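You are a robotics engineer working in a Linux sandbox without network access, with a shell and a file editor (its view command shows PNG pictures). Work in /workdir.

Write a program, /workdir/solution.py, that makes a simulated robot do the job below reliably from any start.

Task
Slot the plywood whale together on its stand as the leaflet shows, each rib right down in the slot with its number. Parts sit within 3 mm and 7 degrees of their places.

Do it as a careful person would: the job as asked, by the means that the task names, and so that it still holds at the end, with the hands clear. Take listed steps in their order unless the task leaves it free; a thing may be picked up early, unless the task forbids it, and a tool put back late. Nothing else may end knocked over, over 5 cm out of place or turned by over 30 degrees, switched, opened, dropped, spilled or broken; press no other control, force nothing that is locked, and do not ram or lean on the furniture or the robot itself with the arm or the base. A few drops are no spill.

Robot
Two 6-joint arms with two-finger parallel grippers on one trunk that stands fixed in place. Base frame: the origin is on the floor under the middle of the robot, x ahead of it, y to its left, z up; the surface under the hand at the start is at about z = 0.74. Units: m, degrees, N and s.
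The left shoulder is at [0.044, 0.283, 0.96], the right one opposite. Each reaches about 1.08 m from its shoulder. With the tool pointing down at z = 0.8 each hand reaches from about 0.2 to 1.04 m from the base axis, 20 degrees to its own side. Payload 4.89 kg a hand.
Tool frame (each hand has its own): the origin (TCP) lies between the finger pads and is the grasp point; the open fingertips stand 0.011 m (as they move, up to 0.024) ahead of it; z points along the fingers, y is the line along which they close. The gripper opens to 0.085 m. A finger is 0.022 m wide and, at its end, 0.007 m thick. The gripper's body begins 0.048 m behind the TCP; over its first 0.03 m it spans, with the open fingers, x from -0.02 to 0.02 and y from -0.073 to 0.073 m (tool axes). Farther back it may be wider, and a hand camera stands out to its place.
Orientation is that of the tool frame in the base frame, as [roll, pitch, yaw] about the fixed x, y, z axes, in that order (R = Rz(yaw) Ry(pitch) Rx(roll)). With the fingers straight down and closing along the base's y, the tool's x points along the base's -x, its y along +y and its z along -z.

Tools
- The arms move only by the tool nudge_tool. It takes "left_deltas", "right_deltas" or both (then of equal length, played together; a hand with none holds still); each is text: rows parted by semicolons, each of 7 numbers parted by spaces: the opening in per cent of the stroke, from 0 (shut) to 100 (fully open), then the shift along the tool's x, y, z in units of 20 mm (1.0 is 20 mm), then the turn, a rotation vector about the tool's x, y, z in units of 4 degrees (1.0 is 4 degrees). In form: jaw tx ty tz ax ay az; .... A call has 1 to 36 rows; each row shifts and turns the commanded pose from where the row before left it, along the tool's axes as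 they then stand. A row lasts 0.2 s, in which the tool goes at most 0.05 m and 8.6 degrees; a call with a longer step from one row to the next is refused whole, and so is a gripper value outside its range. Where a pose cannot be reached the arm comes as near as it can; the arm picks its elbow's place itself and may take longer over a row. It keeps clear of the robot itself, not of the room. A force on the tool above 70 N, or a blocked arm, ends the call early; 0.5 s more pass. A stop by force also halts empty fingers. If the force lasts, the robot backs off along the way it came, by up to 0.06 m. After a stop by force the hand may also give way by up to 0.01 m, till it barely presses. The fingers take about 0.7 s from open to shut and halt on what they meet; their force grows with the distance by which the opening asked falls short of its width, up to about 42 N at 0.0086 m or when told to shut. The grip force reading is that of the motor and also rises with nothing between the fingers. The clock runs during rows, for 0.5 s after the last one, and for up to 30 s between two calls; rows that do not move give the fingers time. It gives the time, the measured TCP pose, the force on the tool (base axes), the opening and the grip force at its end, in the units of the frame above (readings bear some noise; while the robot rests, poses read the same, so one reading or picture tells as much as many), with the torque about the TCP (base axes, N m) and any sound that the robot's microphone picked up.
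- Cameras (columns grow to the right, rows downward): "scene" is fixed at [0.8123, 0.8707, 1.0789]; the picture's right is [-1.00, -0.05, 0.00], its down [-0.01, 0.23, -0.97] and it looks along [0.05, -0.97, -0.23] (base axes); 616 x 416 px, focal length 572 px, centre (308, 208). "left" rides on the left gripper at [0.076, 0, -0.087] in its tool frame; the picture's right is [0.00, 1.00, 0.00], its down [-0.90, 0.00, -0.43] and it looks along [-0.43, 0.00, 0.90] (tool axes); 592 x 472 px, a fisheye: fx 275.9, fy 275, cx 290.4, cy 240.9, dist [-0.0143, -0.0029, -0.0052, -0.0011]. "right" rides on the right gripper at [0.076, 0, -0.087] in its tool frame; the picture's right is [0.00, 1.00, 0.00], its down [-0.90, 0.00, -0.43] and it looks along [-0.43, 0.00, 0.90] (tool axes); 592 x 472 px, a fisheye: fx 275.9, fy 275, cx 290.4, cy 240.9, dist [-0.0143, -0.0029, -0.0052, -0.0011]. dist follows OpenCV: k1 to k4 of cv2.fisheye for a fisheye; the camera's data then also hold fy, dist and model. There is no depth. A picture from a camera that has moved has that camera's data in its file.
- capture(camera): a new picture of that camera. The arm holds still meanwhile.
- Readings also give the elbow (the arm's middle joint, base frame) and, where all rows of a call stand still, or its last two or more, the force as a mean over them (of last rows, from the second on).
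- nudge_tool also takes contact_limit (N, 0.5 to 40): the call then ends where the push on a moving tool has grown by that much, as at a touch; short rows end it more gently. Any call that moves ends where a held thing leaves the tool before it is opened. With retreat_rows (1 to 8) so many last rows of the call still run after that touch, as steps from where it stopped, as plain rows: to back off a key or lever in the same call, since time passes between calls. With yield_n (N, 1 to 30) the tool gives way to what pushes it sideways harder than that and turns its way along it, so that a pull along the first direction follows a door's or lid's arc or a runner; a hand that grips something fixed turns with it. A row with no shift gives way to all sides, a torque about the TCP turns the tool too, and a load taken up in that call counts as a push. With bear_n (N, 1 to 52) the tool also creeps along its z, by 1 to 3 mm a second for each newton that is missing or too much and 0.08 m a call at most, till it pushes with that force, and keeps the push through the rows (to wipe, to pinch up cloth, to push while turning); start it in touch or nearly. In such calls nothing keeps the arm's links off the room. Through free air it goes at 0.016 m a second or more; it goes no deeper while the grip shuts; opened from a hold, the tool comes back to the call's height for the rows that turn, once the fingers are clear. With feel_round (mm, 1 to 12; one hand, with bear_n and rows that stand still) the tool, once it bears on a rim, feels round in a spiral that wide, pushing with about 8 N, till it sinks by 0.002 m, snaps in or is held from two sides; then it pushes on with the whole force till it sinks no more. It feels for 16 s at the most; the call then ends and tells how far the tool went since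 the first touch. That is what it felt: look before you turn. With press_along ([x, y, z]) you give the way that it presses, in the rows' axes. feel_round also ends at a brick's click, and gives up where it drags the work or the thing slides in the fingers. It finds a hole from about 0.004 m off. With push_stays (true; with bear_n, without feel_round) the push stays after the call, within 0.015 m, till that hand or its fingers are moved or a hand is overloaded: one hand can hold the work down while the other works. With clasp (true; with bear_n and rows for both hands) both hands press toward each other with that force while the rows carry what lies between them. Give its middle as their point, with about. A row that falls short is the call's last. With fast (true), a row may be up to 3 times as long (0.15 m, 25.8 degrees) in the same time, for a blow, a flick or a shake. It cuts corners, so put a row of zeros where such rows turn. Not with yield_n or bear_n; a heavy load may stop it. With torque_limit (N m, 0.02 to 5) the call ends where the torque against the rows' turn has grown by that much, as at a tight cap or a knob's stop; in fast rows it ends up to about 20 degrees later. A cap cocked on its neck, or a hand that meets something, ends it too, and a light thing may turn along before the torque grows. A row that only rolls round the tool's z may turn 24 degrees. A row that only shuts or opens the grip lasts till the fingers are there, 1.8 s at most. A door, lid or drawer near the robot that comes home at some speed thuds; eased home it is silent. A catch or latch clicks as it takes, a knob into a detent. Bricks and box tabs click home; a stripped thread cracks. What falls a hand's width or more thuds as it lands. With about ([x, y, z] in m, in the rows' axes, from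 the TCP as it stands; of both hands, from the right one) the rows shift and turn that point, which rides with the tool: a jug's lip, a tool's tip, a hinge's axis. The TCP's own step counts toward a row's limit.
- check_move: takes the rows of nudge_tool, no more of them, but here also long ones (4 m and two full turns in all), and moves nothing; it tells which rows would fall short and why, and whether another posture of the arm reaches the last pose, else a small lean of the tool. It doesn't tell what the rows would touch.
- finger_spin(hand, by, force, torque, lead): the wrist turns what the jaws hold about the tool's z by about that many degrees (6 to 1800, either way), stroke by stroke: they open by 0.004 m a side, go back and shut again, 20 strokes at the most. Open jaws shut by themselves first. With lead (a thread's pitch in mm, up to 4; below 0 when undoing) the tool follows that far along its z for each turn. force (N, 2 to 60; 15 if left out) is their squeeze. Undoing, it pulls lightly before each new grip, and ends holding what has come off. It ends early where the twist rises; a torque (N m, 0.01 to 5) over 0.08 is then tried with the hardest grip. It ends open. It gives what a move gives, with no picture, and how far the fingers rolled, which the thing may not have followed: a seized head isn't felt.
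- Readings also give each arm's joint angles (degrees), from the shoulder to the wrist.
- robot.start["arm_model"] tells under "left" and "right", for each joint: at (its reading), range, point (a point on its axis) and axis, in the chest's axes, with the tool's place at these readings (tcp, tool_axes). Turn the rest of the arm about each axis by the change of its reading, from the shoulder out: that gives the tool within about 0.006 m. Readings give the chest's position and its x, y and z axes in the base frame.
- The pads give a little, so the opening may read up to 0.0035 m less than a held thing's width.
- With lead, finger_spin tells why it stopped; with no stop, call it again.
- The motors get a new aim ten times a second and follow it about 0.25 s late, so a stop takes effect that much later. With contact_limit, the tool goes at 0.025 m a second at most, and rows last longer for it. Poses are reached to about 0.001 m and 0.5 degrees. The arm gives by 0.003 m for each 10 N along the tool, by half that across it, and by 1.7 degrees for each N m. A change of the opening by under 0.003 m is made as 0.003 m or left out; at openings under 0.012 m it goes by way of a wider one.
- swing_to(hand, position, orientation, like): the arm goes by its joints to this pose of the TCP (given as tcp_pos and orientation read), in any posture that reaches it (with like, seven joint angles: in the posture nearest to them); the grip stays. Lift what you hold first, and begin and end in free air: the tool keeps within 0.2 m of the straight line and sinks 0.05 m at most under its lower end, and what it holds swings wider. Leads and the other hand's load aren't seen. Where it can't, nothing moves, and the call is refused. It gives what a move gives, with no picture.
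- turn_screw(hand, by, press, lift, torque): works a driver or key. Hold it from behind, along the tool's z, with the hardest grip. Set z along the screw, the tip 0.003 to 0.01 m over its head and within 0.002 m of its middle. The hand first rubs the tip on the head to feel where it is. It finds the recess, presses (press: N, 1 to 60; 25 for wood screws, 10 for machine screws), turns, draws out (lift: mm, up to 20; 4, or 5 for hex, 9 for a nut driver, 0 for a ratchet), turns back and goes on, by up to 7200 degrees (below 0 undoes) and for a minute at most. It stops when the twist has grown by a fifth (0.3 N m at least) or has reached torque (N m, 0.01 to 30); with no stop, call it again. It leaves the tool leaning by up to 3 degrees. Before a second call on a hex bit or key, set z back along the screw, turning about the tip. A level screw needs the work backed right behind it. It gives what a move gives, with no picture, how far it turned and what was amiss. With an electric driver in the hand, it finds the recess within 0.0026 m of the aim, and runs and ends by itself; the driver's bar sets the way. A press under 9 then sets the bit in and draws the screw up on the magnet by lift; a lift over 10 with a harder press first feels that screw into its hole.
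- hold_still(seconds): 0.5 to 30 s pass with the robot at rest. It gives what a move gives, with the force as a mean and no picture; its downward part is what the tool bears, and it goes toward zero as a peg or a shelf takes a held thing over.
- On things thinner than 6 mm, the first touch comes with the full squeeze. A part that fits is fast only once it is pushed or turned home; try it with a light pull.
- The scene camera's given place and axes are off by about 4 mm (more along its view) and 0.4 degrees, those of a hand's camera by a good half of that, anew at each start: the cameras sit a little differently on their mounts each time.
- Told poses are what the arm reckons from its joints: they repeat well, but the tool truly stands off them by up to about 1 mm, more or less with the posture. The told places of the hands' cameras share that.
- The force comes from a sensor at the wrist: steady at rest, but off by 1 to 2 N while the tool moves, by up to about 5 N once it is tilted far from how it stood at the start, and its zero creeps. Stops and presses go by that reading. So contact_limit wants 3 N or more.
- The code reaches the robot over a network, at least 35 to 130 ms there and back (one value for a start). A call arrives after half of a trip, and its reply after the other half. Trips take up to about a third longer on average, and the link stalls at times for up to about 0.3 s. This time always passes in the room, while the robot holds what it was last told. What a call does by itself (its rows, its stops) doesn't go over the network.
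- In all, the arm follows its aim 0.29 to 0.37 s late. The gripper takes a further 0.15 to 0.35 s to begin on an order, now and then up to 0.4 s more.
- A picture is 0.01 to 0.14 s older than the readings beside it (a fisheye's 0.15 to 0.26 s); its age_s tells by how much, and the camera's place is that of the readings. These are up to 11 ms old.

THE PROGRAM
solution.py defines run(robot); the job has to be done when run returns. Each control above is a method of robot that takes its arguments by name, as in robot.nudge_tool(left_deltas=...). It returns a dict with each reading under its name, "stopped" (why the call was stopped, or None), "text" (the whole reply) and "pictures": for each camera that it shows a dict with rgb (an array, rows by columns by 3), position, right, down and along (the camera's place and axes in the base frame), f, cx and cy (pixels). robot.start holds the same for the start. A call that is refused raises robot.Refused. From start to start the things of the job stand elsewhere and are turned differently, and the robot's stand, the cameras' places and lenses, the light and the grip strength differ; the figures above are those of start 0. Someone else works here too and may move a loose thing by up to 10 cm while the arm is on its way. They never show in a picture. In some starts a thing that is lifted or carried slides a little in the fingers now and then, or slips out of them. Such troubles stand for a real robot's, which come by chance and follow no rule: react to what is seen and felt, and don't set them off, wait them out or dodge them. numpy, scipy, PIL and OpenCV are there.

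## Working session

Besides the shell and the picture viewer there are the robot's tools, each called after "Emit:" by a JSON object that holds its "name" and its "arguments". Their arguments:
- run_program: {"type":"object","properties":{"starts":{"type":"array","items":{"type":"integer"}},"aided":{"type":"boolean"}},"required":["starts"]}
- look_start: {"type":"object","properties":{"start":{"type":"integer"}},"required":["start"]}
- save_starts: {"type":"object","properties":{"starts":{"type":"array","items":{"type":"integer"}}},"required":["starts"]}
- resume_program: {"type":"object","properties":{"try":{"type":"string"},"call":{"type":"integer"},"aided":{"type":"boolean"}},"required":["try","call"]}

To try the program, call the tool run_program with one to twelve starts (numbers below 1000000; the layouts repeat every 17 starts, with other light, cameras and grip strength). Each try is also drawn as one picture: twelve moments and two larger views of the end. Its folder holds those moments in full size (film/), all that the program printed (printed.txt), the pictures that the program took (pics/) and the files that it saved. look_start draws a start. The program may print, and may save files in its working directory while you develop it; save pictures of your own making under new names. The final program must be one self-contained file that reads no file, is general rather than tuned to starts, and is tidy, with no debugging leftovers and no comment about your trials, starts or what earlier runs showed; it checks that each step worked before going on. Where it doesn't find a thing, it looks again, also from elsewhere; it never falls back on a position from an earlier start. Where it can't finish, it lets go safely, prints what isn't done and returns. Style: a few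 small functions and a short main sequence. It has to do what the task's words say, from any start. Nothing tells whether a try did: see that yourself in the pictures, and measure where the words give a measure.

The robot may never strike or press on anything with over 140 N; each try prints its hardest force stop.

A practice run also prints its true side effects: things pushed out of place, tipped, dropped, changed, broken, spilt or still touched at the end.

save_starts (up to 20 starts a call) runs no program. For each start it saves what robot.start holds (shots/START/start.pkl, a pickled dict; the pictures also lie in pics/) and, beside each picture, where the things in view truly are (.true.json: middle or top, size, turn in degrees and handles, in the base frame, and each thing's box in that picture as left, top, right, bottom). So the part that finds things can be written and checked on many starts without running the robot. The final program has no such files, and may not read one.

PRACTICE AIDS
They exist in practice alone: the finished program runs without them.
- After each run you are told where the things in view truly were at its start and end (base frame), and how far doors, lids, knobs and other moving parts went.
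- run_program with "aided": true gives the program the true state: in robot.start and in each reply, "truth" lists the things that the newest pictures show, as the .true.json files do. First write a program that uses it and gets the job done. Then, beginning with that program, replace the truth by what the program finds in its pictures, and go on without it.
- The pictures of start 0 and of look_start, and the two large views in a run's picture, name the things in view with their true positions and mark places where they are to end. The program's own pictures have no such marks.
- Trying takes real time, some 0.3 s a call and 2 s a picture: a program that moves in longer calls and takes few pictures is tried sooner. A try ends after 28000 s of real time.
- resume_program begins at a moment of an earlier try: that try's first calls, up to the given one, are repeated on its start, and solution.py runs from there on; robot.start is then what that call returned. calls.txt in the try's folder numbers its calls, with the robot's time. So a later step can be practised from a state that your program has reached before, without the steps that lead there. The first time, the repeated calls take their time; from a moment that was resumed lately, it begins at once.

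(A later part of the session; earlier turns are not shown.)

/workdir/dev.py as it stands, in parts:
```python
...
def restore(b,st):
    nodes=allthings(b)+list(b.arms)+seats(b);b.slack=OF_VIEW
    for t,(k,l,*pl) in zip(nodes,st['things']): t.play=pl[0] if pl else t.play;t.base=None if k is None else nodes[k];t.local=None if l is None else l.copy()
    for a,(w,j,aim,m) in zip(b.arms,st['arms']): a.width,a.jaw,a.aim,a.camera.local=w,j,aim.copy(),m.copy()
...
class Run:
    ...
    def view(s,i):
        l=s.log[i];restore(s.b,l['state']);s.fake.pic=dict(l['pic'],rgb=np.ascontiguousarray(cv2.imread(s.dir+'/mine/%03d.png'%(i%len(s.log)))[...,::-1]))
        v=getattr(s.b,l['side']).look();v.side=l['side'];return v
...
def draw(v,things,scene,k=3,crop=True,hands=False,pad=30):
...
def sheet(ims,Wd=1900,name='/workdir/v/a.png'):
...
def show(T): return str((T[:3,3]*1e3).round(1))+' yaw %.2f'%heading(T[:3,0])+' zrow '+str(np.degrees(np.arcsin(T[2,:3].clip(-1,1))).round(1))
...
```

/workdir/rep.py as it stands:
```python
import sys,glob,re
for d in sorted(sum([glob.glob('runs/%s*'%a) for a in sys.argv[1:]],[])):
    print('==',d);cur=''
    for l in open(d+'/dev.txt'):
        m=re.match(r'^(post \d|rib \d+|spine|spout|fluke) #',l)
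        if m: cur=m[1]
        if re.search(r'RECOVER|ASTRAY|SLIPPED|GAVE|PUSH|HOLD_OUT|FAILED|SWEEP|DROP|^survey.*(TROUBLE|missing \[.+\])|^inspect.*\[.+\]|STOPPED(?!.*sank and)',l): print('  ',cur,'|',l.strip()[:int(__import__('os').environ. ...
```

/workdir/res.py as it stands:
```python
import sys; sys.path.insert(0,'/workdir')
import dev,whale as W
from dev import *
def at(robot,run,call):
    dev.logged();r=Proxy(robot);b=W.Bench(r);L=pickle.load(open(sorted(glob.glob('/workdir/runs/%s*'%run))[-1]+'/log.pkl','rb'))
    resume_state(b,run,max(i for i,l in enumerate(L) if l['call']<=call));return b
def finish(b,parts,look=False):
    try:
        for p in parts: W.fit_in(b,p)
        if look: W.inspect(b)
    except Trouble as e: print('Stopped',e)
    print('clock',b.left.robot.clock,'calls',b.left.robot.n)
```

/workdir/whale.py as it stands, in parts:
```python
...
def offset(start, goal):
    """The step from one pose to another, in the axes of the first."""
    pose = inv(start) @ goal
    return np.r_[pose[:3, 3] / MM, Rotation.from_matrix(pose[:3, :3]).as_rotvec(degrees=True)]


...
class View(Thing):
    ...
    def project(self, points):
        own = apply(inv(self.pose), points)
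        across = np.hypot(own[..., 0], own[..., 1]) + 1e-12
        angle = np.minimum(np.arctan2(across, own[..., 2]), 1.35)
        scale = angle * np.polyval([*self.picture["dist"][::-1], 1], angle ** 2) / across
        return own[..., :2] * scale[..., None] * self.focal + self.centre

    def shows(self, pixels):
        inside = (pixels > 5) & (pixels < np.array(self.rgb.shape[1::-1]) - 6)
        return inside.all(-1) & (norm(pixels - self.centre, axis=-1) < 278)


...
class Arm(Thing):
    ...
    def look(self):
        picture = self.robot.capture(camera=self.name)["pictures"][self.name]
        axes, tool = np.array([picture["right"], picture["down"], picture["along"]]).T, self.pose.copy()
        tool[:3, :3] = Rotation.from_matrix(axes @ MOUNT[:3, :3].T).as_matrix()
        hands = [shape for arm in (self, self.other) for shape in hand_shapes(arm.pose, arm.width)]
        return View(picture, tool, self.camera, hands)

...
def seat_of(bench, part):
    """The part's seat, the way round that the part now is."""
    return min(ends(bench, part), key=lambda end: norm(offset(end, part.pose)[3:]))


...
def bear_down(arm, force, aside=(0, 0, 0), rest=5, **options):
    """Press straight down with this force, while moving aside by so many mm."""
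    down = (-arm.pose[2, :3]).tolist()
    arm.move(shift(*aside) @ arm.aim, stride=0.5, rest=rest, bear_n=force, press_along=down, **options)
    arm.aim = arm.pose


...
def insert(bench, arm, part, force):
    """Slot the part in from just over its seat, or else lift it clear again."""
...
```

Emit:
{"name": "run_program", "arguments": {"starts": [100,101,102,103,105,107,108,109], "aided": true}}

```text
start 100: the program ran to its end; ended at 1009 s after 469 calls; force stops 0; side effects: none; picture: runs/038_start100/film.png
truly, at the start (base frame, m): whale stand middle [0.832, 0.041, 0.752], turned -101.0 degrees; forked post middle [0.747, 0.39, 0.788], turned 6.0 degrees; forked post middle [0.712, -0.257, 0.788], turned -1.0 degrees; whale spine middle [1.02, -0.001, 0.798], turned -89.0 degrees; whale rib middle [0.899, 0.384, 0.793], turned 6.0 degrees; whale rib middle [0.861, -0.347, 0.791], turned -1.0 degrees; whale rib middle [0.787, -0.248, 0.788], turned -1.0 degrees; whale rib middle [0.835, 0.276, 0.785], turned 6.0 degrees; whale rib middle [0.862, -0.239, 0.782], turned -1.0 degrees; whale rib middle [0.911, 0.277, 0.778], turned 6.0 degrees; whale rib middle [0.786, -0.353, 0.775], turned -1.0 degrees; whale rib middle [0.824, 0.381, 0.771], turned 6.0 degrees; whale rib middle [0.711, -0.347, 0.768], turned -1.0 degrees; whale rib middle [0.755, 0.318, 0.764], turned 6.0 degrees; water spout middle [0.763, 0.251, 0.779], turned 6.0 degrees; tail fluke middle [0.957, -0.289, 0.757], turned -7.0 degrees
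truly, at the end (base frame, m): whale stand middle [0.832, 0.041, 0.752], turned -101.0 degrees; forked post middle [0.85, 0.13, 0.792], turned -102.0 degrees; forked post middle [0.814, -0.049, 0.792], turned -102.0 degrees; whale spine middle [0.829, 0.025, 0.849], turned -101.0 degrees; whale rib middle [0.852, 0.142, 0.839], turned 79.0 degrees; whale rib middle [0.847, 0.117, 0.838], turned 79.0 degrees; whale rib middle [0.842, 0.092, 0.835], turned -103.0 degrees; whale rib middle [0.837, 0.066, 0.832], turned 79.0 degrees; whale rib middle [0.832, 0.04, 0.829], turned 79.0 degrees; whale rib middle [0.827, 0.015, 0.828], turned 79.0 degrees; whale rib middle [0.821, -0.011, 0.828], turned -101.0 degrees; whale rib middle [0.816, -0.036, 0.831], turned 79.0 degrees; whale rib middle [0.811, -0.062, 0.835], turned -101.0 degrees; whale rib middle [0.806, -0.087, 0.842], turned 79.0 degrees; water spout middle [0.858, 0.17, 0.886], turned -101.0 degrees; tail fluke middle [0.793, -0.15, 0.893], turned -101.0 degrees
The whale is slotted together.

start 101: the program ran to its end; ended at 555 s after 244 calls; force stops 0; side effects: wh rib4 is still touched; picture: runs/038_start101/film.png
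truly, at the start (base frame, m): whale stand middle [0.856, 0.044, 0.752], turned -93.0 degrees; forked post middle [0.731, 0.375, 0.788], turned 9.0 degrees; forked post middle [0.75, -0.189, 0.788], turned 5.0 degrees; whale spine middle [0.97, 0.089, 0.798], turned -97.0 degrees; whale rib middle [0.883, 0.375, 0.793], turned 9.0 degrees; whale rib middle [0.907, -0.263, 0.791], turned 5.0 degrees; whale rib middle [0.824, -0.173, 0.788], turned 5.0 degrees; whale rib middle [0.824, 0.264, 0.785], turned 9.0 degrees; whale rib middle [0.898, -0.156, 0.782], turned 5.0 degrees; whale rib middle [0.899, 0.268, 0.778], turned 9.0 degrees; whale rib middle [0.833, -0.277, 0.775], turned 5.0 degrees; whale rib middle [0.808, 0.368, 0.771], turned 9.0 degrees; whale rib middle [0.758, -0.279, 0.768], turned 5.0 degrees; whale rib middle [0.742, 0.303, 0.764], turned 9.0 degrees; water spout middle [0.752, 0.236, 0.779], turned 9.0 degrees; tail fluke middle [0.994, -0.255, 0.757], turned -5.0 degrees
truly, at the end (base frame, m): whale stand middle [0.856, 0.044, 0.752], turned -93.0 degrees; forked post middle [0.86, 0.135, 0.792], turned -93.0 degrees; forked post middle [0.851, -0.047, 0.792], turned -93.0 degrees; whale spine middle [0.854, 0.028, 0.849], turned -93.0 degrees; whale rib middle [0.861, 0.148, 0.839], turned 87.0 degrees; whale rib middle [0.859, 0.122, 0.838], turned 87.0 degrees; whale rib middle [0.858, 0.096, 0.835], turned -93.0 degrees; whale rib middle [0.832, 0.055, 0.949], turned 86.0 degrees; whale rib middle [0.897, -0.156, 0.782], turned 5.0 degrees; whale rib middle [0.899, 0.268, 0.778], turned 9.0 degrees; whale rib middle [0.833, -0.277, 0.775], turned 5.0 degrees; whale rib middle [0.808, 0.368, 0.771], turned 9.0 degrees; whale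 rib middle [0.758, -0.279, 0.768], turned 5.0 degrees; whale rib middle [0.742, 0.303, 0.764], turned 9.0 degrees; water spout middle [0.752, 0.236, 0.779], turned 9.0 degrees; tail fluke middle [0.994, -0.255, 0.757], turned -5.0 degrees
rib 4: it has slid in the fingers
rib 4: the right arm did not get there: fell short
rib 4: the right arm did not get there: fell short
rib 4: the right arm did not get there: fell short
rib 4: the right arm did not get there: fell short
rib 4: the right arm did not get there: fell short
rib 4: the right arm did not get there: fell short
rib 4: the right arm did not get there: fell short
rib 4: the right arm did not get there: fell short
rib 4: the right arm did not get there: fell short
Stopped: the rib 4 could not be fitted
Not done: rib 4, rib 5, rib 6, rib 7, rib 8, rib 9, rib 10, spout, fluke

start 102: the program ran to its end; ended at 1121 s after 516 calls; force stops 0; side effects: none; picture: runs/038_start102/film.png
truly, at the start (base frame, m): whale stand middle [0.818, -0.063, 0.752], turned -94.0 degrees; forked post middle [0.736, 0.323, 0.788], turned -12.0 degrees; forked post middle [0.675, -0.324, 0.788], turned 15.0 degrees; whale spine middle [0.972, 0.002, 0.798], turned -87.0 degrees; whale rib middle [0.878, 0.269, 0.793], turned -12.0 degrees; whale rib middle [0.843, -0.369, 0.791], turned 15.0 degrees; whale rib middle [0.745, -0.295, 0.788], turned 15.0 degrees; whale rib middle [0.783, 0.187, 0.785], turned -12.0 degrees; whale rib middle [0.815, -0.266, 0.782], turned 15.0 degrees; whale rib middle [0.855, 0.163, 0.778], turned -12.0 degrees; whale rib middle [0.772, -0.396, 0.775], turned 15.0 degrees; whale rib middle [0.806, 0.29, 0.771], turned -12.0 degrees; whale rib middle [0.699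, -0.411, 0.768], turned 15.0 degrees; whale rib middle [0.721, 0.252, 0.764], turned -12.0 degrees; water spout middle [0.706, 0.186, 0.779], turned -12.0 degrees; tail fluke middle [0.963, -0.313, 0.757], turned -13.0 degrees
truly, at the end (base frame, m): whale stand middle [0.819, -0.063, 0.752], turned -94.0 degrees; forked post middle [0.825, 0.028, 0.792], turned -94.0 degrees; forked post middle [0.813, -0.154, 0.792], turned -94.0 degrees; whale spine middle [0.818, -0.079, 0.849], turned -94.0 degrees; whale rib middle [0.826, 0.041, 0.839], turned 86.0 degrees; whale rib middle [0.824, 0.015, 0.838], turned 86.0 degrees; whale rib middle [0.822, -0.011, 0.835], turned -94.0 degrees; whale rib middle [0.821, -0.037, 0.832], turned 86.0 degrees; whale rib middle [0.818, -0.063, 0.829], turned -94.0 degrees; whale rib middle [0.817, -0.089, 0.828], turned 86.0 degrees; whale rib middle [0.815, -0.115, 0.828], turned 86.0 degrees; whale rib middle [0.813, -0.141, 0.831], turned 86.0 degrees; whale rib middle [0.812, -0.167, 0.835], turned -94.0 degrees; whale rib middle [0.81, -0.193, 0.842], turned 86.0 degrees; water spout middle [0.827, 0.069, 0.886], turned -94.0 degrees; tail fluke middle [0.806, -0.256, 0.893], turned -93.0 degrees
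rib 7: the right arm did not get there: stopped in row 8 (right hand): the held thing left the tool; the commanded pose is now the measured one
The whale is slotted together.

start 103: the program ran to its end; ended at 1204 s after 563 calls; force stops 0; side effects: none; picture: runs/038_start103/film.png
truly, at the start (base frame, m): whale stand middle [0.807, -0.068, 0.752], turned -84.0 degrees; forked post middle [0.683, 0.309, 0.788], turned -3.0 degrees; forked post middle [0.682, -0.389, 0.788], turned 10.0 degrees; whale spine middle [0.909, -0.015, 0.798], turned -90.0 degrees; whale rib middle [0.831, 0.278, 0.793], turned -3.0 degrees; whale rib middle [0.844, -0.451, 0.791], turned 10.0 degrees; whale rib middle [0.754, -0.367, 0.788], turned 10.0 degrees; whale rib middle [0.751, 0.182, 0.785], turned -3.0 degrees; whale rib middle [0.826, -0.345, 0.782], turned 10.0 degrees; whale rib middle [0.826, 0.17, 0.778], turned -3.0 degrees; whale rib middle [0.771, -0.47, 0.775], turned 10.0 degrees; whale rib middle [0.756, 0.287, 0.771], turned -3.0 degrees; whale rib middle [0.697, -0.478, 0.768], turned 10.0 degrees; whale rib middle [0.679, 0.236, 0.764], turned -3.0 degrees; water spout middle [0.675, 0.169, 0.779], turned -3.0 degrees; tail fluke middle [0.957, -0.387, 0.757], turned 0.0 degrees
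truly, at the end (base frame, m): whale stand middle [0.808, -0.068, 0.752], turned -84.0 degrees; forked post middle [0.798, 0.022, 0.792], turned -84.0 degrees; forked post middle [0.818, -0.159, 0.792], turned -84.0 degrees; whale spine middle [0.81, -0.084, 0.849], turned -84.0 degrees; whale rib middle [0.797, 0.035, 0.839], turned -84.0 degrees; whale rib middle [0.8, 0.009, 0.838], turned -84.0 degrees; whale rib middle [0.802, -0.017, 0.835], turned -84.0 degrees; whale rib middle [0.805, -0.042, 0.832], turned 96.0 degrees; whale rib middle [0.808, -0.068, 0.829], turned -85.0 degrees; whale rib middle [0.811, -0.094, 0.828], turned 97.0 degrees; whale rib middle [0.813, -0.12, 0.828], turned -84.0 degrees; whale rib middle [0.816, -0.146, 0.831], turned 96.0 degrees; whale rib middle [0.819, -0.172, 0.835], turned -84.0 degrees; whale rib middle [0.822, -0.197, 0.842], turned -84.0 degrees; water spout middle [0.794, 0.063, 0.886], turned -84.0 degrees; tail fluke middle [0.828, -0.261, 0.893], turned -84.0 degrees
rib 2: it has slid in the fingers
rib 5: it has been moved
The whale is slotted together.

start 105: the program ran to its end; ended at 778 s after 350 calls; force stops 0; side effects: none; picture: runs/038_start105/film.png
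truly, at the start (base frame, m): whale stand middle [0.763, 0.004, 0.752], turned -68.0 degrees; forked post middle [0.73, 0.353, 0.788], turned -2.0 degrees; forked post middle [0.713, -0.22, 0.788], turned -13.0 degrees; whale spine middle [0.961, -0.048, 0.798], turned -89.0 degrees; whale rib middle [0.879, 0.325, 0.793], turned -2.0 degrees; whale rib middle [0.841, -0.339, 0.791], turned -13.0 degrees; whale rib middle [0.789, -0.227, 0.788], turned -13.0 degrees; whale rib middle [0.801, 0.227, 0.785], turned -2.0 degrees; whale rib middle [0.864, -0.234, 0.782], turned -13.0 degrees; whale rib middle [0.875, 0.217, 0.778], turned -2.0 degrees; whale rib middle [0.766, -0.329, 0.775], turned -13.0 degrees; whale rib middle [0.804, 0.332, 0.771], turned -2.0 degrees; whale rib middle [0.694, -0.308, 0.768], turned -13.0 degrees; whale rib middle [0.727, 0.28, 0.764], turned -2.0 degrees; water spout middle [0.725, 0.213, 0.779], turned -2.0 degrees; tail fluke middle [0.946, -0.349, 0.757], turned -2.0 degrees
truly, at the end (base frame, m): whale stand middle [0.762, 0.003, 0.752], turned -68.0 degrees; forked post middle [0.728, 0.087, 0.792], turned -68.0 degrees; forked post middle [0.797, -0.081, 0.792], turned -68.0 degrees; whale spine middle [0.769, -0.011, 0.849], turned -68.0 degrees; whale rib middle [0.723, 0.099, 0.839], turned -68.0 degrees; whale rib middle [0.733, 0.076, 0.838], turned -68.0 degrees; whale rib middle [0.742, 0.051, 0.835], turned -68.0 degrees; whale rib middle [0.752, 0.027, 0.832], turned -67.0 degrees; whale rib middle [0.762, 0.003, 0.829], turned -69.0 degrees; whale rib middle [0.772, -0.021, 0.828], turned -67.0 degrees; whale rib middle [0.643, -0.483, 0.769], turned -24.0 degrees; whale rib middle [0.804, 0.332, 0.771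], turned -2.0 degrees; whale rib middle [0.693, -0.308, 0.768], turned -13.0 degrees; whale rib middle [0.727, 0.28, 0.764], turned -2.0 degrees; water spout middle [0.725, 0.213, 0.779], turned -2.0 degrees; tail fluke middle [0.946, -0.349, 0.757], turned -2.0 degrees
rib 7: the right arm did not get there: stopped in row 13 (right hand): the held thing left the tool; the commanded pose is now the measured one
Stopped: the rib 7 is nowhere to be seen
Not done: rib 7, rib 8, rib 9, rib 10, spout, fluke

start 107: the program ran to its end; ended at 1002 s after 496 calls; force stops 0; side effects: none; picture: runs/038_start107/film.png
truly, at the start (base frame, m): whale stand middle [0.832, 0.028, 0.752], turned -90.0 degrees; forked post middle [0.695, 0.374, 0.788], turned -4.0 degrees; forked post middle [0.641, -0.294, 0.788], turned -4.0 degrees; whale spine middle [0.953, 0.056, 0.798], turned -87.0 degrees; whale rib middle [0.842, 0.339, 0.793], turned -4.0 degrees; whale rib middle [0.784, -0.393, 0.791], turned -4.0 degrees; whale rib middle [0.717, -0.29, 0.788], turned -4.0 degrees; whale rib middle [0.76, 0.245, 0.785], turned -4.0 degrees; whale rib middle [0.792, -0.286, 0.782], turned -4.0 degrees; whale rib middle [0.834, 0.231, 0.778], turned -4.0 degrees; whale rib middle [0.709, -0.395, 0.775], turned -4.0 degrees; whale rib middle [0.768, 0.35, 0.771], turned -4.0 degrees; whale rib middle [0.635, -0.384, 0.768], turned -4.0 degrees; whale rib middle [0.689, 0.301, 0.764], turned -4.0 degrees; water spout middle [0.684, 0.234, 0.779], turned -4.0 degrees; tail fluke middle [0.887, -0.349, 0.757], turned 4.0 degrees
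truly, at the end (base frame, m): whale stand middle [0.832, 0.028, 0.752], turned -90.0 degrees; forked post middle [0.832, 0.119, 0.792], turned -90.0 degrees; forked post middle [0.833, -0.063, 0.792], turned -90.0 degrees; whale spine middle [0.833, 0.011, 0.849], turned -90.0 degrees; whale rib middle [0.833, 0.131, 0.839], turned -90.0 degrees; whale rib middle [0.832, 0.105, 0.838], turned 90.0 degrees; whale rib middle [0.833, 0.079, 0.835], turned 90.0 degrees; whale rib middle [0.833, 0.053, 0.832], turned 88.0 degrees; whale rib middle [0.832, 0.027, 0.829], turned -91.0 degrees; whale rib middle [0.833, 0.002, 0.828], turned 91.0 degrees; whale rib middle [0.833, -0.025, 0.828], turned -90.0 degrees; whale rib middle [0.833, -0.05, 0.831], turned 89.0 degrees; whale rib middle [0.833, -0.077, 0.835], turned -90.0 degrees; whale rib middle [0.833, -0.103, 0.842], turned 91.0 degrees; water spout middle [0.832, 0.16, 0.886], turned -90.0 degrees; tail fluke middle [0.833, -0.166, 0.893], turned -90.0 degrees
The whale is slotted together.

start 108: the program ran to its end; ended at 1143 s after 526 calls; force stops 0; side effects: wh fluke is still touched; picture: runs/038_start108/film.png
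truly, at the start (base frame, m): whale stand middle [0.778, -0.079, 0.752], turned -78.0 degrees; forked post middle [0.672, 0.261, 0.788], turned 1.0 degrees; forked post middle [0.7, -0.33, 0.788], turned -27.0 degrees; whale spine middle [0.95, -0.025, 0.798], turned -84.0 degrees; whale rib middle [0.822, 0.24, 0.793], turned 1.0 degrees; whale rib middle [0.794, -0.476, 0.791], turned -27.0 degrees; whale rib middle [0.771, -0.355, 0.788], turned -27.0 degrees; whale rib middle [0.748, 0.139, 0.785], turned 1.0 degrees; whale rib middle [0.843, -0.38, 0.782], turned -27.0 degrees; whale rib middle [0.823, 0.131, 0.778], turned 1.0 degrees; whale rib middle [0.724, -0.448, 0.775], turned -27.0 degrees; whale rib middle [0.747, 0.244, 0.771], turned 1.0 degrees; whale rib middle [0.659, -0.41, 0.768], turned -27.0 degrees; whale rib middle [0.672, 0.188, 0.764], turned 1.0 degrees; water spout middle [0.673, 0.121, 0.779], turned 1.0 degrees; tail fluke middle [0.928, -0.36, 0.757], turned -2.0 degrees
truly, at the end (base frame, m): whale stand middle [0.779, -0.079, 0.752], turned -78.0 degrees; forked post middle [0.76, 0.01, 0.792], turned -78.0 degrees; forked post middle [0.798, -0.168, 0.792], turned -78.0 degrees; whale spine middle [0.782, -0.094, 0.849], turned -78.0 degrees; whale rib middle [0.757, 0.023, 0.839], turned -78.0 degrees; whale rib middle [0.762, -0.003, 0.838], turned -78.0 degrees; whale rib middle [0.767, -0.028, 0.835], turned -78.0 degrees; whale rib middle [0.773, -0.054, 0.832], turned 102.0 degrees; whale rib middle [0.778, -0.079, 0.829], turned -78.0 degrees; whale rib middle [0.784, -0.104, 0.828], turned 102.0 degrees; whale rib middle [0.79, -0.13, 0.828], turned -78.0 degrees; whale rib middle [0.795, -0.155, 0.831], turned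 102.0 degrees; whale rib middle [0.801, -0.181, 0.836], turned 102.0 degrees; whale rib middle [0.806, -0.206, 0.842], turned -78.0 degrees; water spout middle [0.751, 0.05, 0.886], turned -78.0 degrees; tail fluke middle [0.989, -0.232, 0.822], turned 13.0 degrees
fluke: the fluke is not where it was
fluke: there is no place to put it down
fluke: there is no place to put it down
fluke: there is no place to put it down
fluke: there is no place to put it down
fluke: there is no place to put it down
fluke: there is no place to put it down
fluke: there is no place to put it down
fluke: there is no place to put it down
fluke: there is no place to put it down
Stopped: the fluke could not be fitted
Not done: fluke

start 109: the program ran to its end; ended at 1068 s after 535 calls; force stops 0; side effects: none; picture: runs/038_start109/film.png
truly, at the start (base frame, m): whale stand middle [0.743, -0.017, 0.752], turned -70.0 degrees; forked post middle [0.724, 0.348, 0.788], turned 5.0 degrees; forked post middle [0.69, -0.255, 0.788], turned -13.0 degrees; whale spine middle [0.944, 0.077, 0.798], turned -93.0 degrees; whale rib middle [0.876, 0.338, 0.793], turned 5.0 degrees; whale rib middle [0.817, -0.374, 0.791], turned -13.0 degrees; whale rib middle [0.765, -0.262, 0.788], turned -13.0 degrees; whale rib middle [0.81, 0.232, 0.785], turned 5.0 degrees; whale rib middle [0.841, -0.269, 0.782], turned -13.0 degrees; whale rib middle [0.885, 0.231, 0.778], turned 5.0 degrees; whale rib middle [0.742, -0.365, 0.775], turned -13.0 degrees; whale rib middle [0.801, 0.337, 0.771], turned 5.0 degrees; whale rib middle [0.67, -0.343, 0.768], turned -13.0 degrees; whale rib middle [0.731, 0.275, 0.764], turned 5.0 degrees; water spout middle [0.737, 0.208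, 0.779], turned 5.0 degrees; tail fluke middle [0.957, -0.358, 0.757], turned -24.0 degrees
truly, at the end (base frame, m): whale stand middle [0.743, -0.017, 0.752], turned -70.0 degrees; forked post middle [0.713, 0.068, 0.792], turned -70.0 degrees; forked post middle [0.774, -0.103, 0.792], turned -70.0 degrees; whale spine middle [0.749, -0.033, 0.849], turned -70.0 degrees; whale rib middle [0.708, 0.08, 0.839], turned -70.0 degrees; whale rib middle [0.717, 0.056, 0.838], turned -70.0 degrees; whale rib middle [0.726, 0.031, 0.835], turned -71.0 degrees; whale rib middle [0.734, 0.007, 0.832], turned -70.0 degrees; whale rib middle [0.743, -0.018, 0.829], turned -70.0 degrees; whale rib middle [0.752, -0.042, 0.828], turned -70.0 degrees; whale rib middle [0.761, -0.067, 0.828], turned -70.0 degrees; whale rib middle [0.77, -0.091, 0.831], turned 110.0 degrees; whale rib middle [0.778, -0.115, 0.835], turned -70.0 degrees; whale rib middle [0.787, -0.14, 0.842], turned 110.0 degrees; water spout middle [0.699, 0.107, 0.886], turned -70.0 degrees; tail fluke middle [0.809, -0.2, 0.893], turned -70.0 degrees
rib 8: it has slid in the fingers
The whale is slotted together.
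```

```bash
cd /workdir; python rep.py 038
```

```text
== runs/038_start100
   rib 2 | SLIPPED -0.7 -11.2 -0.0 -0.2 -0.2 -10.6
   spout | SLIPPED -0.8 -10.4 -0.0 0.5 -0.3 -0.9
   fluke | SWEEP #450  |14.4 14.5 14.4 10.6 5.7 |-0.3
== runs/038_start101
   rib 4 | SLIPPED -12.3 -21.5 0.1 0.7 -0.7 -0.1
   rib 4 | RECOVER #211 it has slid in the fingers
   rib 4 | HOLD_OUT #214 [700.1 120.1 931.5] yaw 30.12 zrow [-0.1 89.9  0.1] [ 0. -0. 31.]
   rib 4 | RECOVER #226 the right arm did not get there: fell short
   rib 4 | RECOVER #228 the right arm did not get there: fell short
   rib 4 | RECOVER #230 the right arm did not get there: fell short
   rib 4 | RECOVER #232 the right arm did not get there: fell short
   rib 4 | RECOVER #234 the right arm did not get there: fell short
   rib 4 | RECOVER #236 the right arm did not get there: fell short
   rib 4 | RECOVER #238 the right arm did not get there: fell short
   rib 4 | RECOVER #240 the right arm did not get there: fell short
   rib 4 | RECOVER #242 the right arm did not get there: fell short
   rib 4 | GAVE UP #243 TROUBLE the rib 4 could not be fitted
== runs/038_start102
   rib 7 | # 287 nudge_tool STOPPED stopped in row 8 (right hand): the held thing left the tool; the commanded pose is now the measured one
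   rib 7 | RECOVER #287 the right arm did not get there: stopped in row 8 (right hand): the held thing left the tool; the commanded pose is now the measured one
   rib 7 | ASTRAY rib 7 True [ 810.3 -394.3  766.5] yaw -93.66 zrow [ 0.  -5.9 84.1] match 0.78 vs truth [ 0. -1.  3.]
   rib 7 | survey #314  ['-0.2 0.7 3.8 0.3 0.2 0.4', '1.2 1.4 -0.0 0.0 0.0 0.2'] missing ['holder']
   rib 7 | HOLD_OUT #324 [ 700.7 -120.5  930.7] yaw -29.91 zrow [ 0.3 59.9 30.1] [ 52. -30.  54.]
   fluke | SWEEP #498  |13.9 13.9 12.1 9.1 -0.1 |-2.0
== runs/038_start103
   rib 2 | SLIPPED -11.1 -19.0 0.3 -0.8 0.3 -1.9
   rib 2 | RECOVER #155 it has slid in the fingers
   rib 2 | HOLD_OUT #158 [ 701.5 -119.8  930.3] yaw 149.79 zrow [ 0.2 89.7 -0.2] [  0.  -1. 150.]
   rib 3 | PUSH_HOME #233 True
   rib 5 | RECOVER #276 it has been moved
   fluke | SWEEP #544  |14.7 14.7 14.7 14.5 14.6 14.5 12.4 0.8 |0.5
== runs/038_start105
   rib 7 | # 296 nudge_tool STOPPED stopped in row 13 (right hand): the held thing left the tool; the commanded pose is now the measured one
   rib 7 | RECOVER #296 the right arm did not get there: stopped in row 13 (right hand): the held thing left the tool; the commanded pose is now the measured one
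   rib 7 | ASTRAY rib 7 False
   rib 7 | ASTRAY rib 7 False
   rib 7 | survey #349  ['-2.3 -0.2 1.0 -0.1 0.1 0.2', '1.2 1.6 4.1 -0.2 0.1 0.1'] missing ['holder', 'rib 7']
   rib 7 | GAVE UP #349 TROUBLE the rib 7 is nowhere to be seen
== runs/038_start107
   fluke | SWEEP #477  |14.5 14.4 14.4 14.2 14.2 11.7 0.2 |-0.0
== runs/038_start108
   fluke | # 450 nudge_tool STOPPED stopped in row 7 (right hand): the held thing left the tool; the commanded pose is now the measured one
   fluke | SWEEP #450  |9.8 7.1 4.4 |-1.6
   fluke | RECOVER #457 the fluke is not where it was
   fluke | ASTRAY fluke False
   fluke | ASTRAY fluke True [ 984.7 -232.7  803.8] yaw 13.96 zrow [ 38.6 -51.4  -0.1] match 0.74 vs truth [ 1.  0. -0.]
   fluke | RECOVER #517 there is no place to put it down
   fluke | RECOVER #518 there is no place to put it down
   fluke | RECOVER #519 there is no place to put it down
   fluke | RECOVER #520 there is no place to put it down
   fluke | RECOVER #521 there is no place to put it down
   fluke | RECOVER #522 there is no place to put it down
   fluke | RECOVER #523 there is no place to put it down
   fluke | RECOVER #524 there is no place to put it down
   fluke | RECOVER #525 there is no place to put it down
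   fluke | GAVE UP #526 TROUBLE the fluke could not be fitted
== runs/038_start109
   rib 8 | RECOVER #362 it has slid in the fingers
   rib 8 | HOLD_OUT #365 [698.8 119.8 929.9] yaw 29.99 zrow [ 0.  89.7 -0.3] [  -0.   -0. -149.]
   fluke | SWEEP #516  |13.9 13.7 13.7 12.3 9.3 4.3 |-0.7
```

```bash
cd /workdir; sed -n '/^rib 4/,$p' runs/038_start101/dev.txt | head -16 | cut -c1-190; echo; sed -n '/^fluke/,$p' runs/038_start108/dev.txt | head -30 | cut -c1-190; echo; sed -n '/^rib 8/,/^rib 9/p' runs/038_start109/dev.txt | head -14| cut -c1-190; echo;  sed -n '/^rib 3/,/^rib 4/p;/^rib 5/,/^rib 6/p' runs/038_start103/dev.txt | cut -c1-190
```

```text
rib 4 #198 t=426 03:22:00
  confirm #201 [60] rib 4 0.96 moved -0.0 0.0 0.2 -0.1 -0.0 -0.3  
  grip  left swing [ -0.   0. -81.] at [-16.  34.  -0.] lean 0 spare 145 width 6 closing -153
  confirm #203 [60, 61] rib 4 0.96/0.94 moved -0.1 0.1 0.1 -0.0 -0.2 0.4  
  picked #207 left F 0.0 -0.6 -0.6 w 6.1
  SLIPPED -12.3 -21.5 0.1 0.7 -0.7 -0.1
  confirm #211 [62, 63] rib 4 0.81/0.93 spine 0.93/0.84 moved 13.3 -0.6 22.4 0.1 0.3 0.8  
  placed #211 TROUBLE it has slid in the fingers stand [855.4  44.4 751.9] yaw -93.06 zro
  RECOVER #211 it has slid in the fingers
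  grip  right swing [ 30. -52.  30.] at [-31.  15.  -0.] lean 0 spare 280 width 6 closing -93
  HOLD_OUT #214 [700.1 120.1 931.5] yaw 30.12 zrow [-0.1 89.9  0.1] [ 0. -0. 31.]
  confirm #217 [64, 65] rib 4 0.69/0.83 moved -0.1 0.2 0.3 0.3 -0.2 -0.5  
  grip  right swing [ 30. -52.  31.] at [-31.  15.  -0.] lean 0 spare 280 width 6 closing -93
  confirm #219 [64, 65, 66] rib 4 0.72/0.88/0.98 moved 0.4 -0.0 0.2 -0.2 -0.3 -0.1  
  picked #225 right F 2.4 -0.2 0.1 w 6.1
  placed #226 TROUBLE the right arm did not get there: fell short stand [855.4  44.4 751.9] yaw -93.06 zro

fluke #422 t=885 03:31:31
  confirm #425 [124] fluke 0.90 moved 0.3 -0.0 0.6 0.0 -0.1 0.0  
  grip  right swing [-0. -0. 88.] at [-0.  2. 18.] lean 0 spare 62 width 46 closing -90
  confirm #427 [124, 125] fluke 0.90/0.82 moved 0.1 0.0 0.1 0.0 -0.0 -0.0  
  picked #432 right F 0.1 0.4 -0.7 w 46.4
  confirm #436 [126, 127] fluke 0.83/0.74 spine 0.90/0.92 moved -0.1 0.9 -0.1 0.1 -0.5 -0.0  
  confirm #439 [128, 129] fluke 0.81/0.75 spine 0.90/0.95 moved 0.2 0.1 0.1 0.0 -0.0 0.1  
    BEAR 20 #442 went 0.0 -0.1 -6.4 F 0.4 1.5 21.0 swing 0.0 -0.6 12.5
   # 450 nudge_tool STOPPED stopped in row 7 (right hand): the held thing left the tool; the commanded pose is now the measured one
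    SWEEP #450  |9.8 7.1 4.4 |-1.6
    lower #450 0.4 -1.9 -1.6 -0.2 0.1 -0.2 -> 0.4 -1.9 -1.6 F -0.3 3.0 -0.4 True
    press #451 -1.5:0 side 3
  placed #457  stand [778.3 -77.7 751.7] yaw -77.67 zro
  confirm #457 [130, 131] fluke 0.09/0.14 spine 0.81/0.92 moved 0.0 0.0 0.0 -0.0 -0.0 -0.0 TROUBLE the fluke is not where it was SEAT 0.4 -1.5 -1.5 -0.4 0.1 -0.2
  RECOVER #457 the fluke is not where it was
  ASTRAY fluke False
  ASTRAY fluke True [ 984.7 -232.7  803.8] yaw 13.96 zrow [ 38.6 -51.4  -0.1] match 0.74 vs truth [ 1.  0. -0.]
survey #509  ['0.2 0.5 1.0 -0.2 -0.1 0.0', '3.5 -0.8 0.5 0.1 0.2 0.1'] missing []
  confirm #511 [156] fluke 0.77 moved -0.2 -0.1 0.3 -0.3 -0.9 0.1  
  grip PROVISIONAL right swing [  4. -19.  14.] at [  3. -12.  -0.] lean 0 spare 62 width 6 closing -70
  confirm #513 [156, 157] fluke 0.77/0.93 moved 0.1 -0.1 -0.2 0.2 0.4 -0.3  
  picked #517 right F 0.6 -0.3 -0.3 w 6.0
  PUT_DOWN #517 TROUBLE there is no place to put it down
  RECOVER #517 there is no place to put it down
  PUT_DOWN #518 TROUBLE there is no place to put it down
  RECOVER #518 there is no place to put it down
  PUT_DOWN #519 TROUBLE there is no place to put it down
  RECOVER #519 there is no place to put it down
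  PUT_DOWN #520 TROUBLE there is no place to put it down
  RECOVER #520 there is no place to put it down

rib 8 #348 t=678 03:27:05
  confirm #351 [92] rib 8 0.90 moved -0.0 0.0 -0.2 -0.1 0.0 0.0  
  grip  left swing [-0.  0. 95.] at [16. 32. -0.] lean 0 spare 173 width 6 closing 90
  confirm #353 [92, 93] rib 8 0.94/0.93 moved -0.1 0.2 0.0 -0.1 -0.0 0.9  
  picked #358 left F 0.4 -0.6 -0.3 w 6.1
  confirm #362 [94, 95] rib 8 0.88/0.85 spine 0.86/0.81 moved 2.1 0.2 -0.2 0.7 -0.3 1.3  
  placed #362 TROUBLE it has slid in the fingers stand [743.2 -16.9 752. ] yaw -70.27 zro
  RECOVER #362 it has slid in the fingers
  grip  right swing [ 25. -43.  30.] at [-31.  22.  -0.] lean 0 spare 266 width 6 closing -103
  HOLD_OUT #365 [698.8 119.8 929.9] yaw 29.99 zrow [ 0.  89.7 -0.3] [  -0.   -0. -149.]
  confirm #368 [96, 97] rib 8 0.91/0.67 moved -0.9 0.1 0.4 -0.3 0.1 -0.8  
  grip  right swing [ 26. -43.  31.] at [-31.  22.  -0.] lean 0 spare 269 width 6 closing -103
  confirm #370 [96, 97, 98] rib 8 0.91/0.72/0.66 moved 0.2 -0.3 0.2 -0.1 -0.1 -0.4  
  picked #379 right F -0.7 0.6 1.8 w 6.1

rib 3 #189 t=396 03:21:41
  confirm #192 [57] rib 3 0.98 moved -0.0 0.1 -0.0 0.1 0.0 -0.5  
  grip  right swing [  0.   0. 100.] at [16. 38. -0.] lean 0 spare 220 width 6 closing 90
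  confirm #194 [57, 58] rib 3 0.98/0.84 moved -0.1 0.2 0.0 0.0 -0.0 0.5  
  picked #198 right F 0.7 0.5 -1.5 w 6.0
  confirm #202 [59, 60] rib 3 0.85/0.68 spine 0.80/0.85 moved 0.2 0.4 -0.1 0.6 -0.4 0.4  
  confirm #205 [61, 62] rib 3 0.73/0.74 spine 0.80/0.83 moved -0.5 0.2 0.3 -0.0 -0.1 -0.4  
    lower #208 0.8 81.3 0.3 -0.2 0.1 -0.2 -> 0.8 71.5 0.2 F 1.0 0.4 -0.3 True
    lower #210 0.8 71.5 0.2 -0.2 0.1 -0.2 -> 1.1 5.5 1.3 F 0.4 0.9 2.9 False
    press #218 5.4:7 5.2:12 5.1:16 5.2:19 4.7:24 4.1:28 3.7:31 4.0:4 side 9
  placed #222  stand [808.1 -67.6 751.9] yaw -83.94 zro
  confirm #222 [63, 64] rib 3 0.24/0.95 spine 0.74/0.82 moved 0.8 -0.1 1.6 -0.2 0.0 0.1  SEAT 1.2 3.9 0.1 0.3 0.0 -0.0
    press #232 7.4:0 5.4:0 2.1:-1 0.3:-0 -0.8:4 -0.9:7 -0.8:2 side 1
  PUSH_HOME #233 True
rib 4 #233 t=482 03:23:20
rib 5 #271 t=551 03:24:43
  confirm #274 [73] rib 5 0.82 moved 0.0 0.1 -0.5 0.1 0.0 -0.5  
  grip  right swing [ -0.   1. 100.] at [18. 31. -0.] lean 0 spare 147 width 6 closing 90
  confirm #276 [73, 74] rib 5 0.84/0.39 moved -0.0 0.1 0.1 0.1 -0.1 -0.3  
  picked #276 TROUBLE it has been moved
  RECOVER #276 it has been moved
survey #302  ['0.1 2.1 -0.1 -0.3 -0.0 0.1', '-1.6 -0.0 0.8 0.1 0.1 0.1'] missing []
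  confirm #304 [87] rib 5 0.82 moved -0.0 0.1 -0.7 -0.0 0.0 -0.5  
  grip  right swing [  0.   1. 100.] at [18. 31. -0.] lean 0 spare 148 width 6 closing 90
  confirm #306 [87, 88] rib 5 0.83/0.67 moved -0.1 0.1 0.1 -0.0 -0.0 0.3  
  picked #310 right F 1.0 0.8 -0.6 w 6.0
  confirm #314 [89, 90] rib 5 0.74/0.84 spine 0.80/0.82 moved 0.9 0.6 0.0 -0.0 0.1 -0.5  
  confirm #317 [91, 92] rib 5 0.73/0.62 spine 0.75/0.83 moved -0.1 0.1 -0.1 -0.2 -0.5 -0.2  
    lower #323 0.8 67.8 -0.6 -0.0 -0.1 -0.1 -> 0.8 57.3 -0.6 F 1.3 0.7 0.4 True
    lower #324 0.8 57.3 -0.6 -0.0 -0.1 -0.1 -> 0.4 3.8 -0.4 F 0.8 1.6 -0.5 True
    press #328 1.2:0 -0.3:3 -0.4:7 -0.3:2 side 2
  placed #332  stand [807.7 -67.9 751.7] yaw -83.67 zro
  confirm #332 [93, 94] rib 5 0.53/0.77 spine 0.79/0.82 moved -0.2 0.0 -0.4 -0.1 -0.3 0.0  SEAT 0.5 -0.1 0.1 0.0 -0.3 -0.4
rib 6 #332 t=705 03:27:34
```

View /workdir/runs/038_start101/film.png

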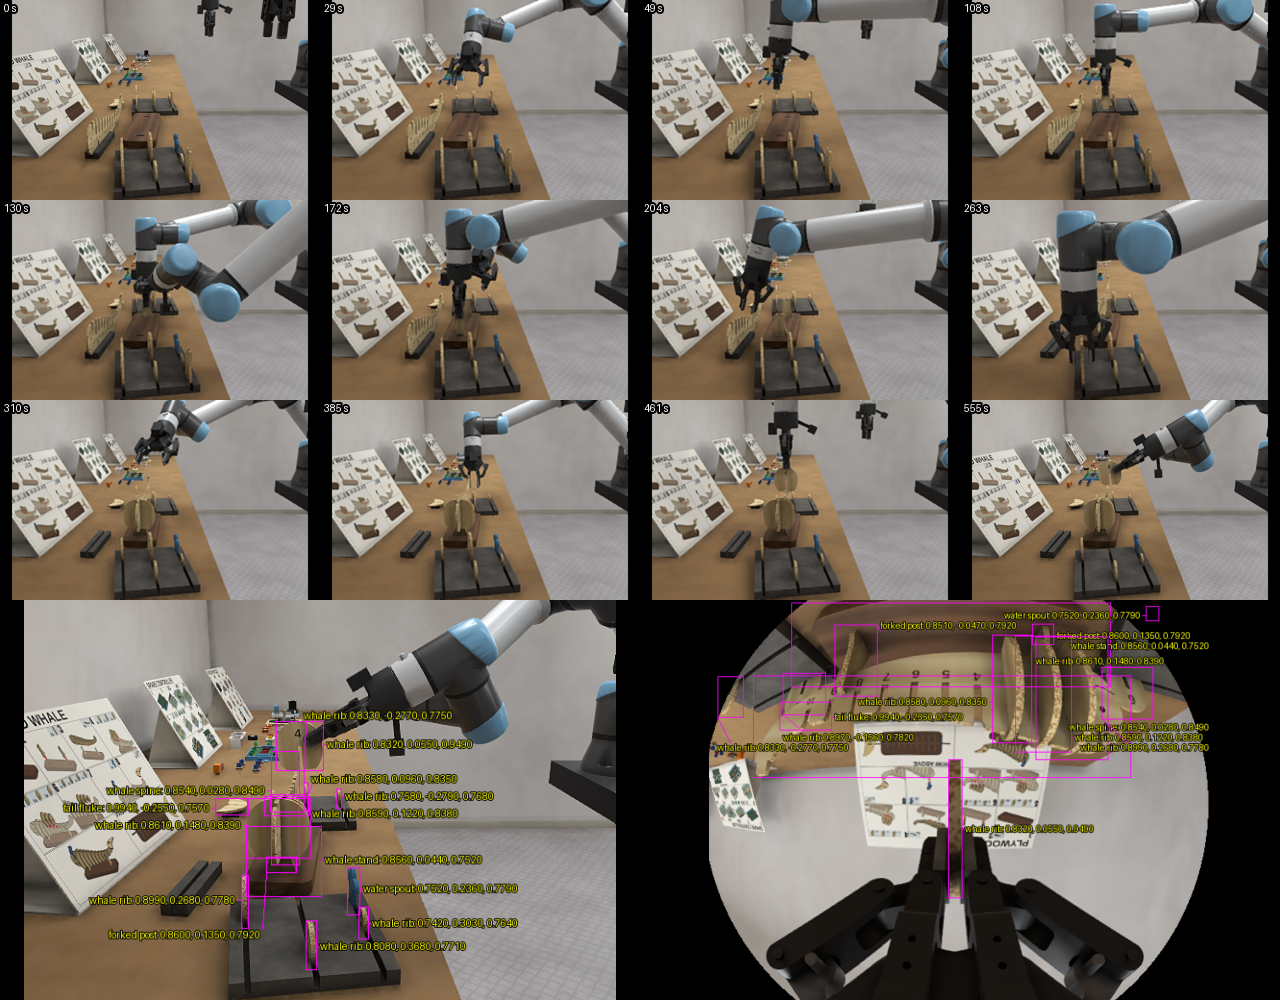

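```bash
cd /workdir; ls runs/038_start108/film runs/038_start105/film | tr '\n' ' '; sed -n '440,452p' runs/038_start108/calls.txt | tr '\n' ';'; cat > t6.py <<'E'
from dev import *
R=Run('038_start108');b=R.b;ims=[]
for i in (128,129,130,131):
    v=R.view(i);ims.append(draw(v,[b.fluke,b.spine],b.scene,k=1.6,pad=60))
R=Run('038_start105');b=R.b
c=[i for i,l in enumerate(R.log) if l['call']>296]
P=np.array([.643,-.483,.769])
for i in c:
    v=R.view(i);p=v.project(P)
    if v.shows(p):
        x,y=np.int32(p);im=np.pad(v.picture['rgb'][...,::-1],((60,60),(60,60),(0,0)))[y:y+120,x:x+120][::-1,::-1];ims.append(cv2.resize(im,None,fx=1.6,fy=1.6))
print(len(ims)-4,len(c),R.log[c[0]-1]['call']);restore(b,R.log[c[0]]['state']);print(show(b.racks[0].pose),show(b.racks[1].pose))
sheet(ims,Wd=1500)
E
python t6.py
```

```text
runs/038_start105/film: 00_0s.png 01_27s.png 02_82s.png 03_113s.png 04_143s.png 05_178s.png 06_224s.png 07_293s.png 08_378s.png 09_511s.png 10_649s.png 11_778s.png  runs/038_start108/film: 00_0s.png 01_41s.png 02_92s.png 03_134s.png 04_205s.png 05_257s.png 06_363s.png 07_452s.png 08_626s.png 09_881s.png 10_978s.png 11_1143s.png 440 927.8 s nudge_tool;441 929.6 s nudge_tool;442 931.4 s nudge_tool;443 932.5 s nudge_tool;444 933.5 s nudge_tool;445 934.5 s nudge_tool;446 935.5 s nudge_tool;447 938.0 s nudge_tool;448 939.4 s nudge_tool;449 941.6 s nudge_tool;450 943.4 s nudge_tool;451 944.2 s nudge_tool;452 945.5 s nudge_tool;9 24 291
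[ 777.2 -275.7  746. ] yaw -12.47 zrow [ 0. 90.  0.] [802.1 282.7 746. ] yaw -1.81 zrow [-0. 90.  0.]
```

View /workdir/v/a.png

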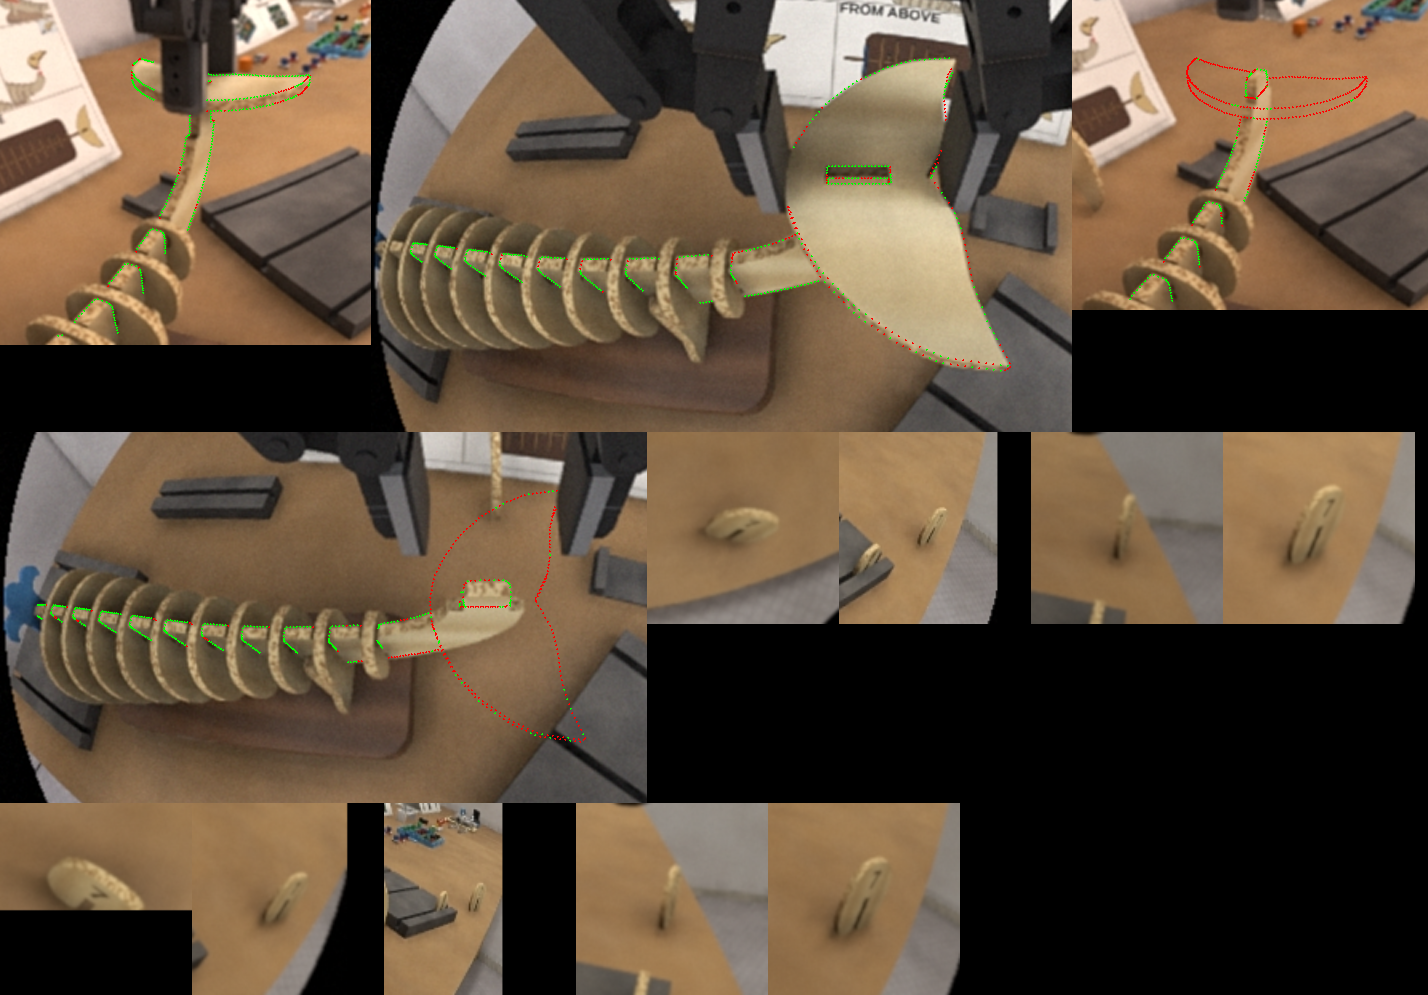

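```bash
cd /workdir; cat > solution.py <<'E'
import sys; sys.path.insert(0,'/workdir')
from res import *
def run(robot):
    b=at(robot,'038_start108',446);arm=b.right;arm.jaw=0;b.left.jaw=0;p=b.fluke;seat=W.seat_of(b,p)
    r=b.left.robot
    def st(t): 
        v=arm.look();T=[x for x in r.last.get('truth',[]) if x['name']=='tail fluke']
        print(t,offset(seat,p.pose),'w %.1f'%arm.width,'F',arm.force,r.last.get('right_grip_force'),T and T[0]['centre'])
    st('start')
    W.bear_down(arm,4,rest=8);st('bear')
    W.bear_down(arm,4,-1.5*seat[:3,0],rest=1);st('step')
E
```

```text
(no output)
```

Emit:
{"name": "resume_program", "arguments": {"try": "038_start108", "call": 446, "aided": true}}

```text
start 108: the program ran to its end; ended at 940 s after 5 calls; force stops 0; side effects: wh spine is still touched; wh fluke is still touched; picture: runs/039_start108/film.png
truly, at the start (base frame, m): whale stand middle [0.778, -0.079, 0.752], turned -78.0 degrees; forked post middle [0.672, 0.261, 0.788], turned 1.0 degrees; forked post middle [0.7, -0.33, 0.788], turned -27.0 degrees; whale spine middle [0.95, -0.025, 0.798], turned -84.0 degrees; whale rib middle [0.822, 0.24, 0.793], turned 1.0 degrees; whale rib middle [0.794, -0.476, 0.791], turned -27.0 degrees; whale rib middle [0.771, -0.355, 0.788], turned -27.0 degrees; whale rib middle [0.748, 0.139, 0.785], turned 1.0 degrees; whale rib middle [0.843, -0.38, 0.782], turned -27.0 degrees; whale rib middle [0.823, 0.131, 0.778], turned 1.0 degrees; whale rib middle [0.724, -0.448, 0.775], turned -27.0 degrees; whale rib middle [0.747, 0.244, 0.771], turned 1.0 degrees; whale rib middle [0.659, -0.41, 0.768], turned -27.0 degrees; whale rib middle [0.672, 0.188, 0.764], turned 1.0 degrees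; water spout middle [0.673, 0.121, 0.779], turned 1.0 degrees; tail fluke middle [0.928, -0.36, 0.757], turned -2.0 degrees
truly, at the end (base frame, m): whale stand middle [0.779, -0.079, 0.752], turned -78.0 degrees; forked post middle [0.759, 0.01, 0.792], turned -78.0 degrees; forked post middle [0.798, -0.168, 0.792], turned -78.0 degrees; whale spine middle [0.782, -0.094, 0.849], turned -78.0 degrees; whale rib middle [0.756, 0.023, 0.839], turned -78.0 degrees; whale rib middle [0.762, -0.002, 0.837], turned -78.0 degrees; whale rib middle [0.767, -0.028, 0.835], turned -78.0 degrees; whale rib middle [0.773, -0.053, 0.831], turned 102.0 degrees; whale rib middle [0.778, -0.079, 0.829], turned -78.0 degrees; whale rib middle [0.784, -0.104, 0.828], turned 102.0 degrees; whale rib middle [0.79, -0.129, 0.828], turned -78.0 degrees; whale rib middle [0.795, -0.155, 0.831], turned 102.0 degrees; whale rib middle [0.801, -0.18, 0.835], turned 102.0 degrees; whale rib middle [0.807, -0.206, 0.842], turned -78.0 degrees; water spout middle [0.751, 0.05, 0.885], turned -78.0 degrees; tail fluke middle [0.819, -0.269, 0.906], turned -76.0 degrees
start [ 3.21 -0.59 17.74  0.11  0.11 -0.13] w 46.4 F [ 0.5  0.4 -1. ] None [0.817, -0.269, 0.91]
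bear [ 2.84 -0.79 10.24  0.11  0.11 -0.13] w 46.7 F [ 0.2  0.1 -0.2] None [0.817, -0.269, 0.906]
step [ 0.95 -0.05  7.45  0.11  0.11 -0.13] w 46.7 F [ 0.   0.1 -0.3] None [0.819, -0.269, 0.906]
```

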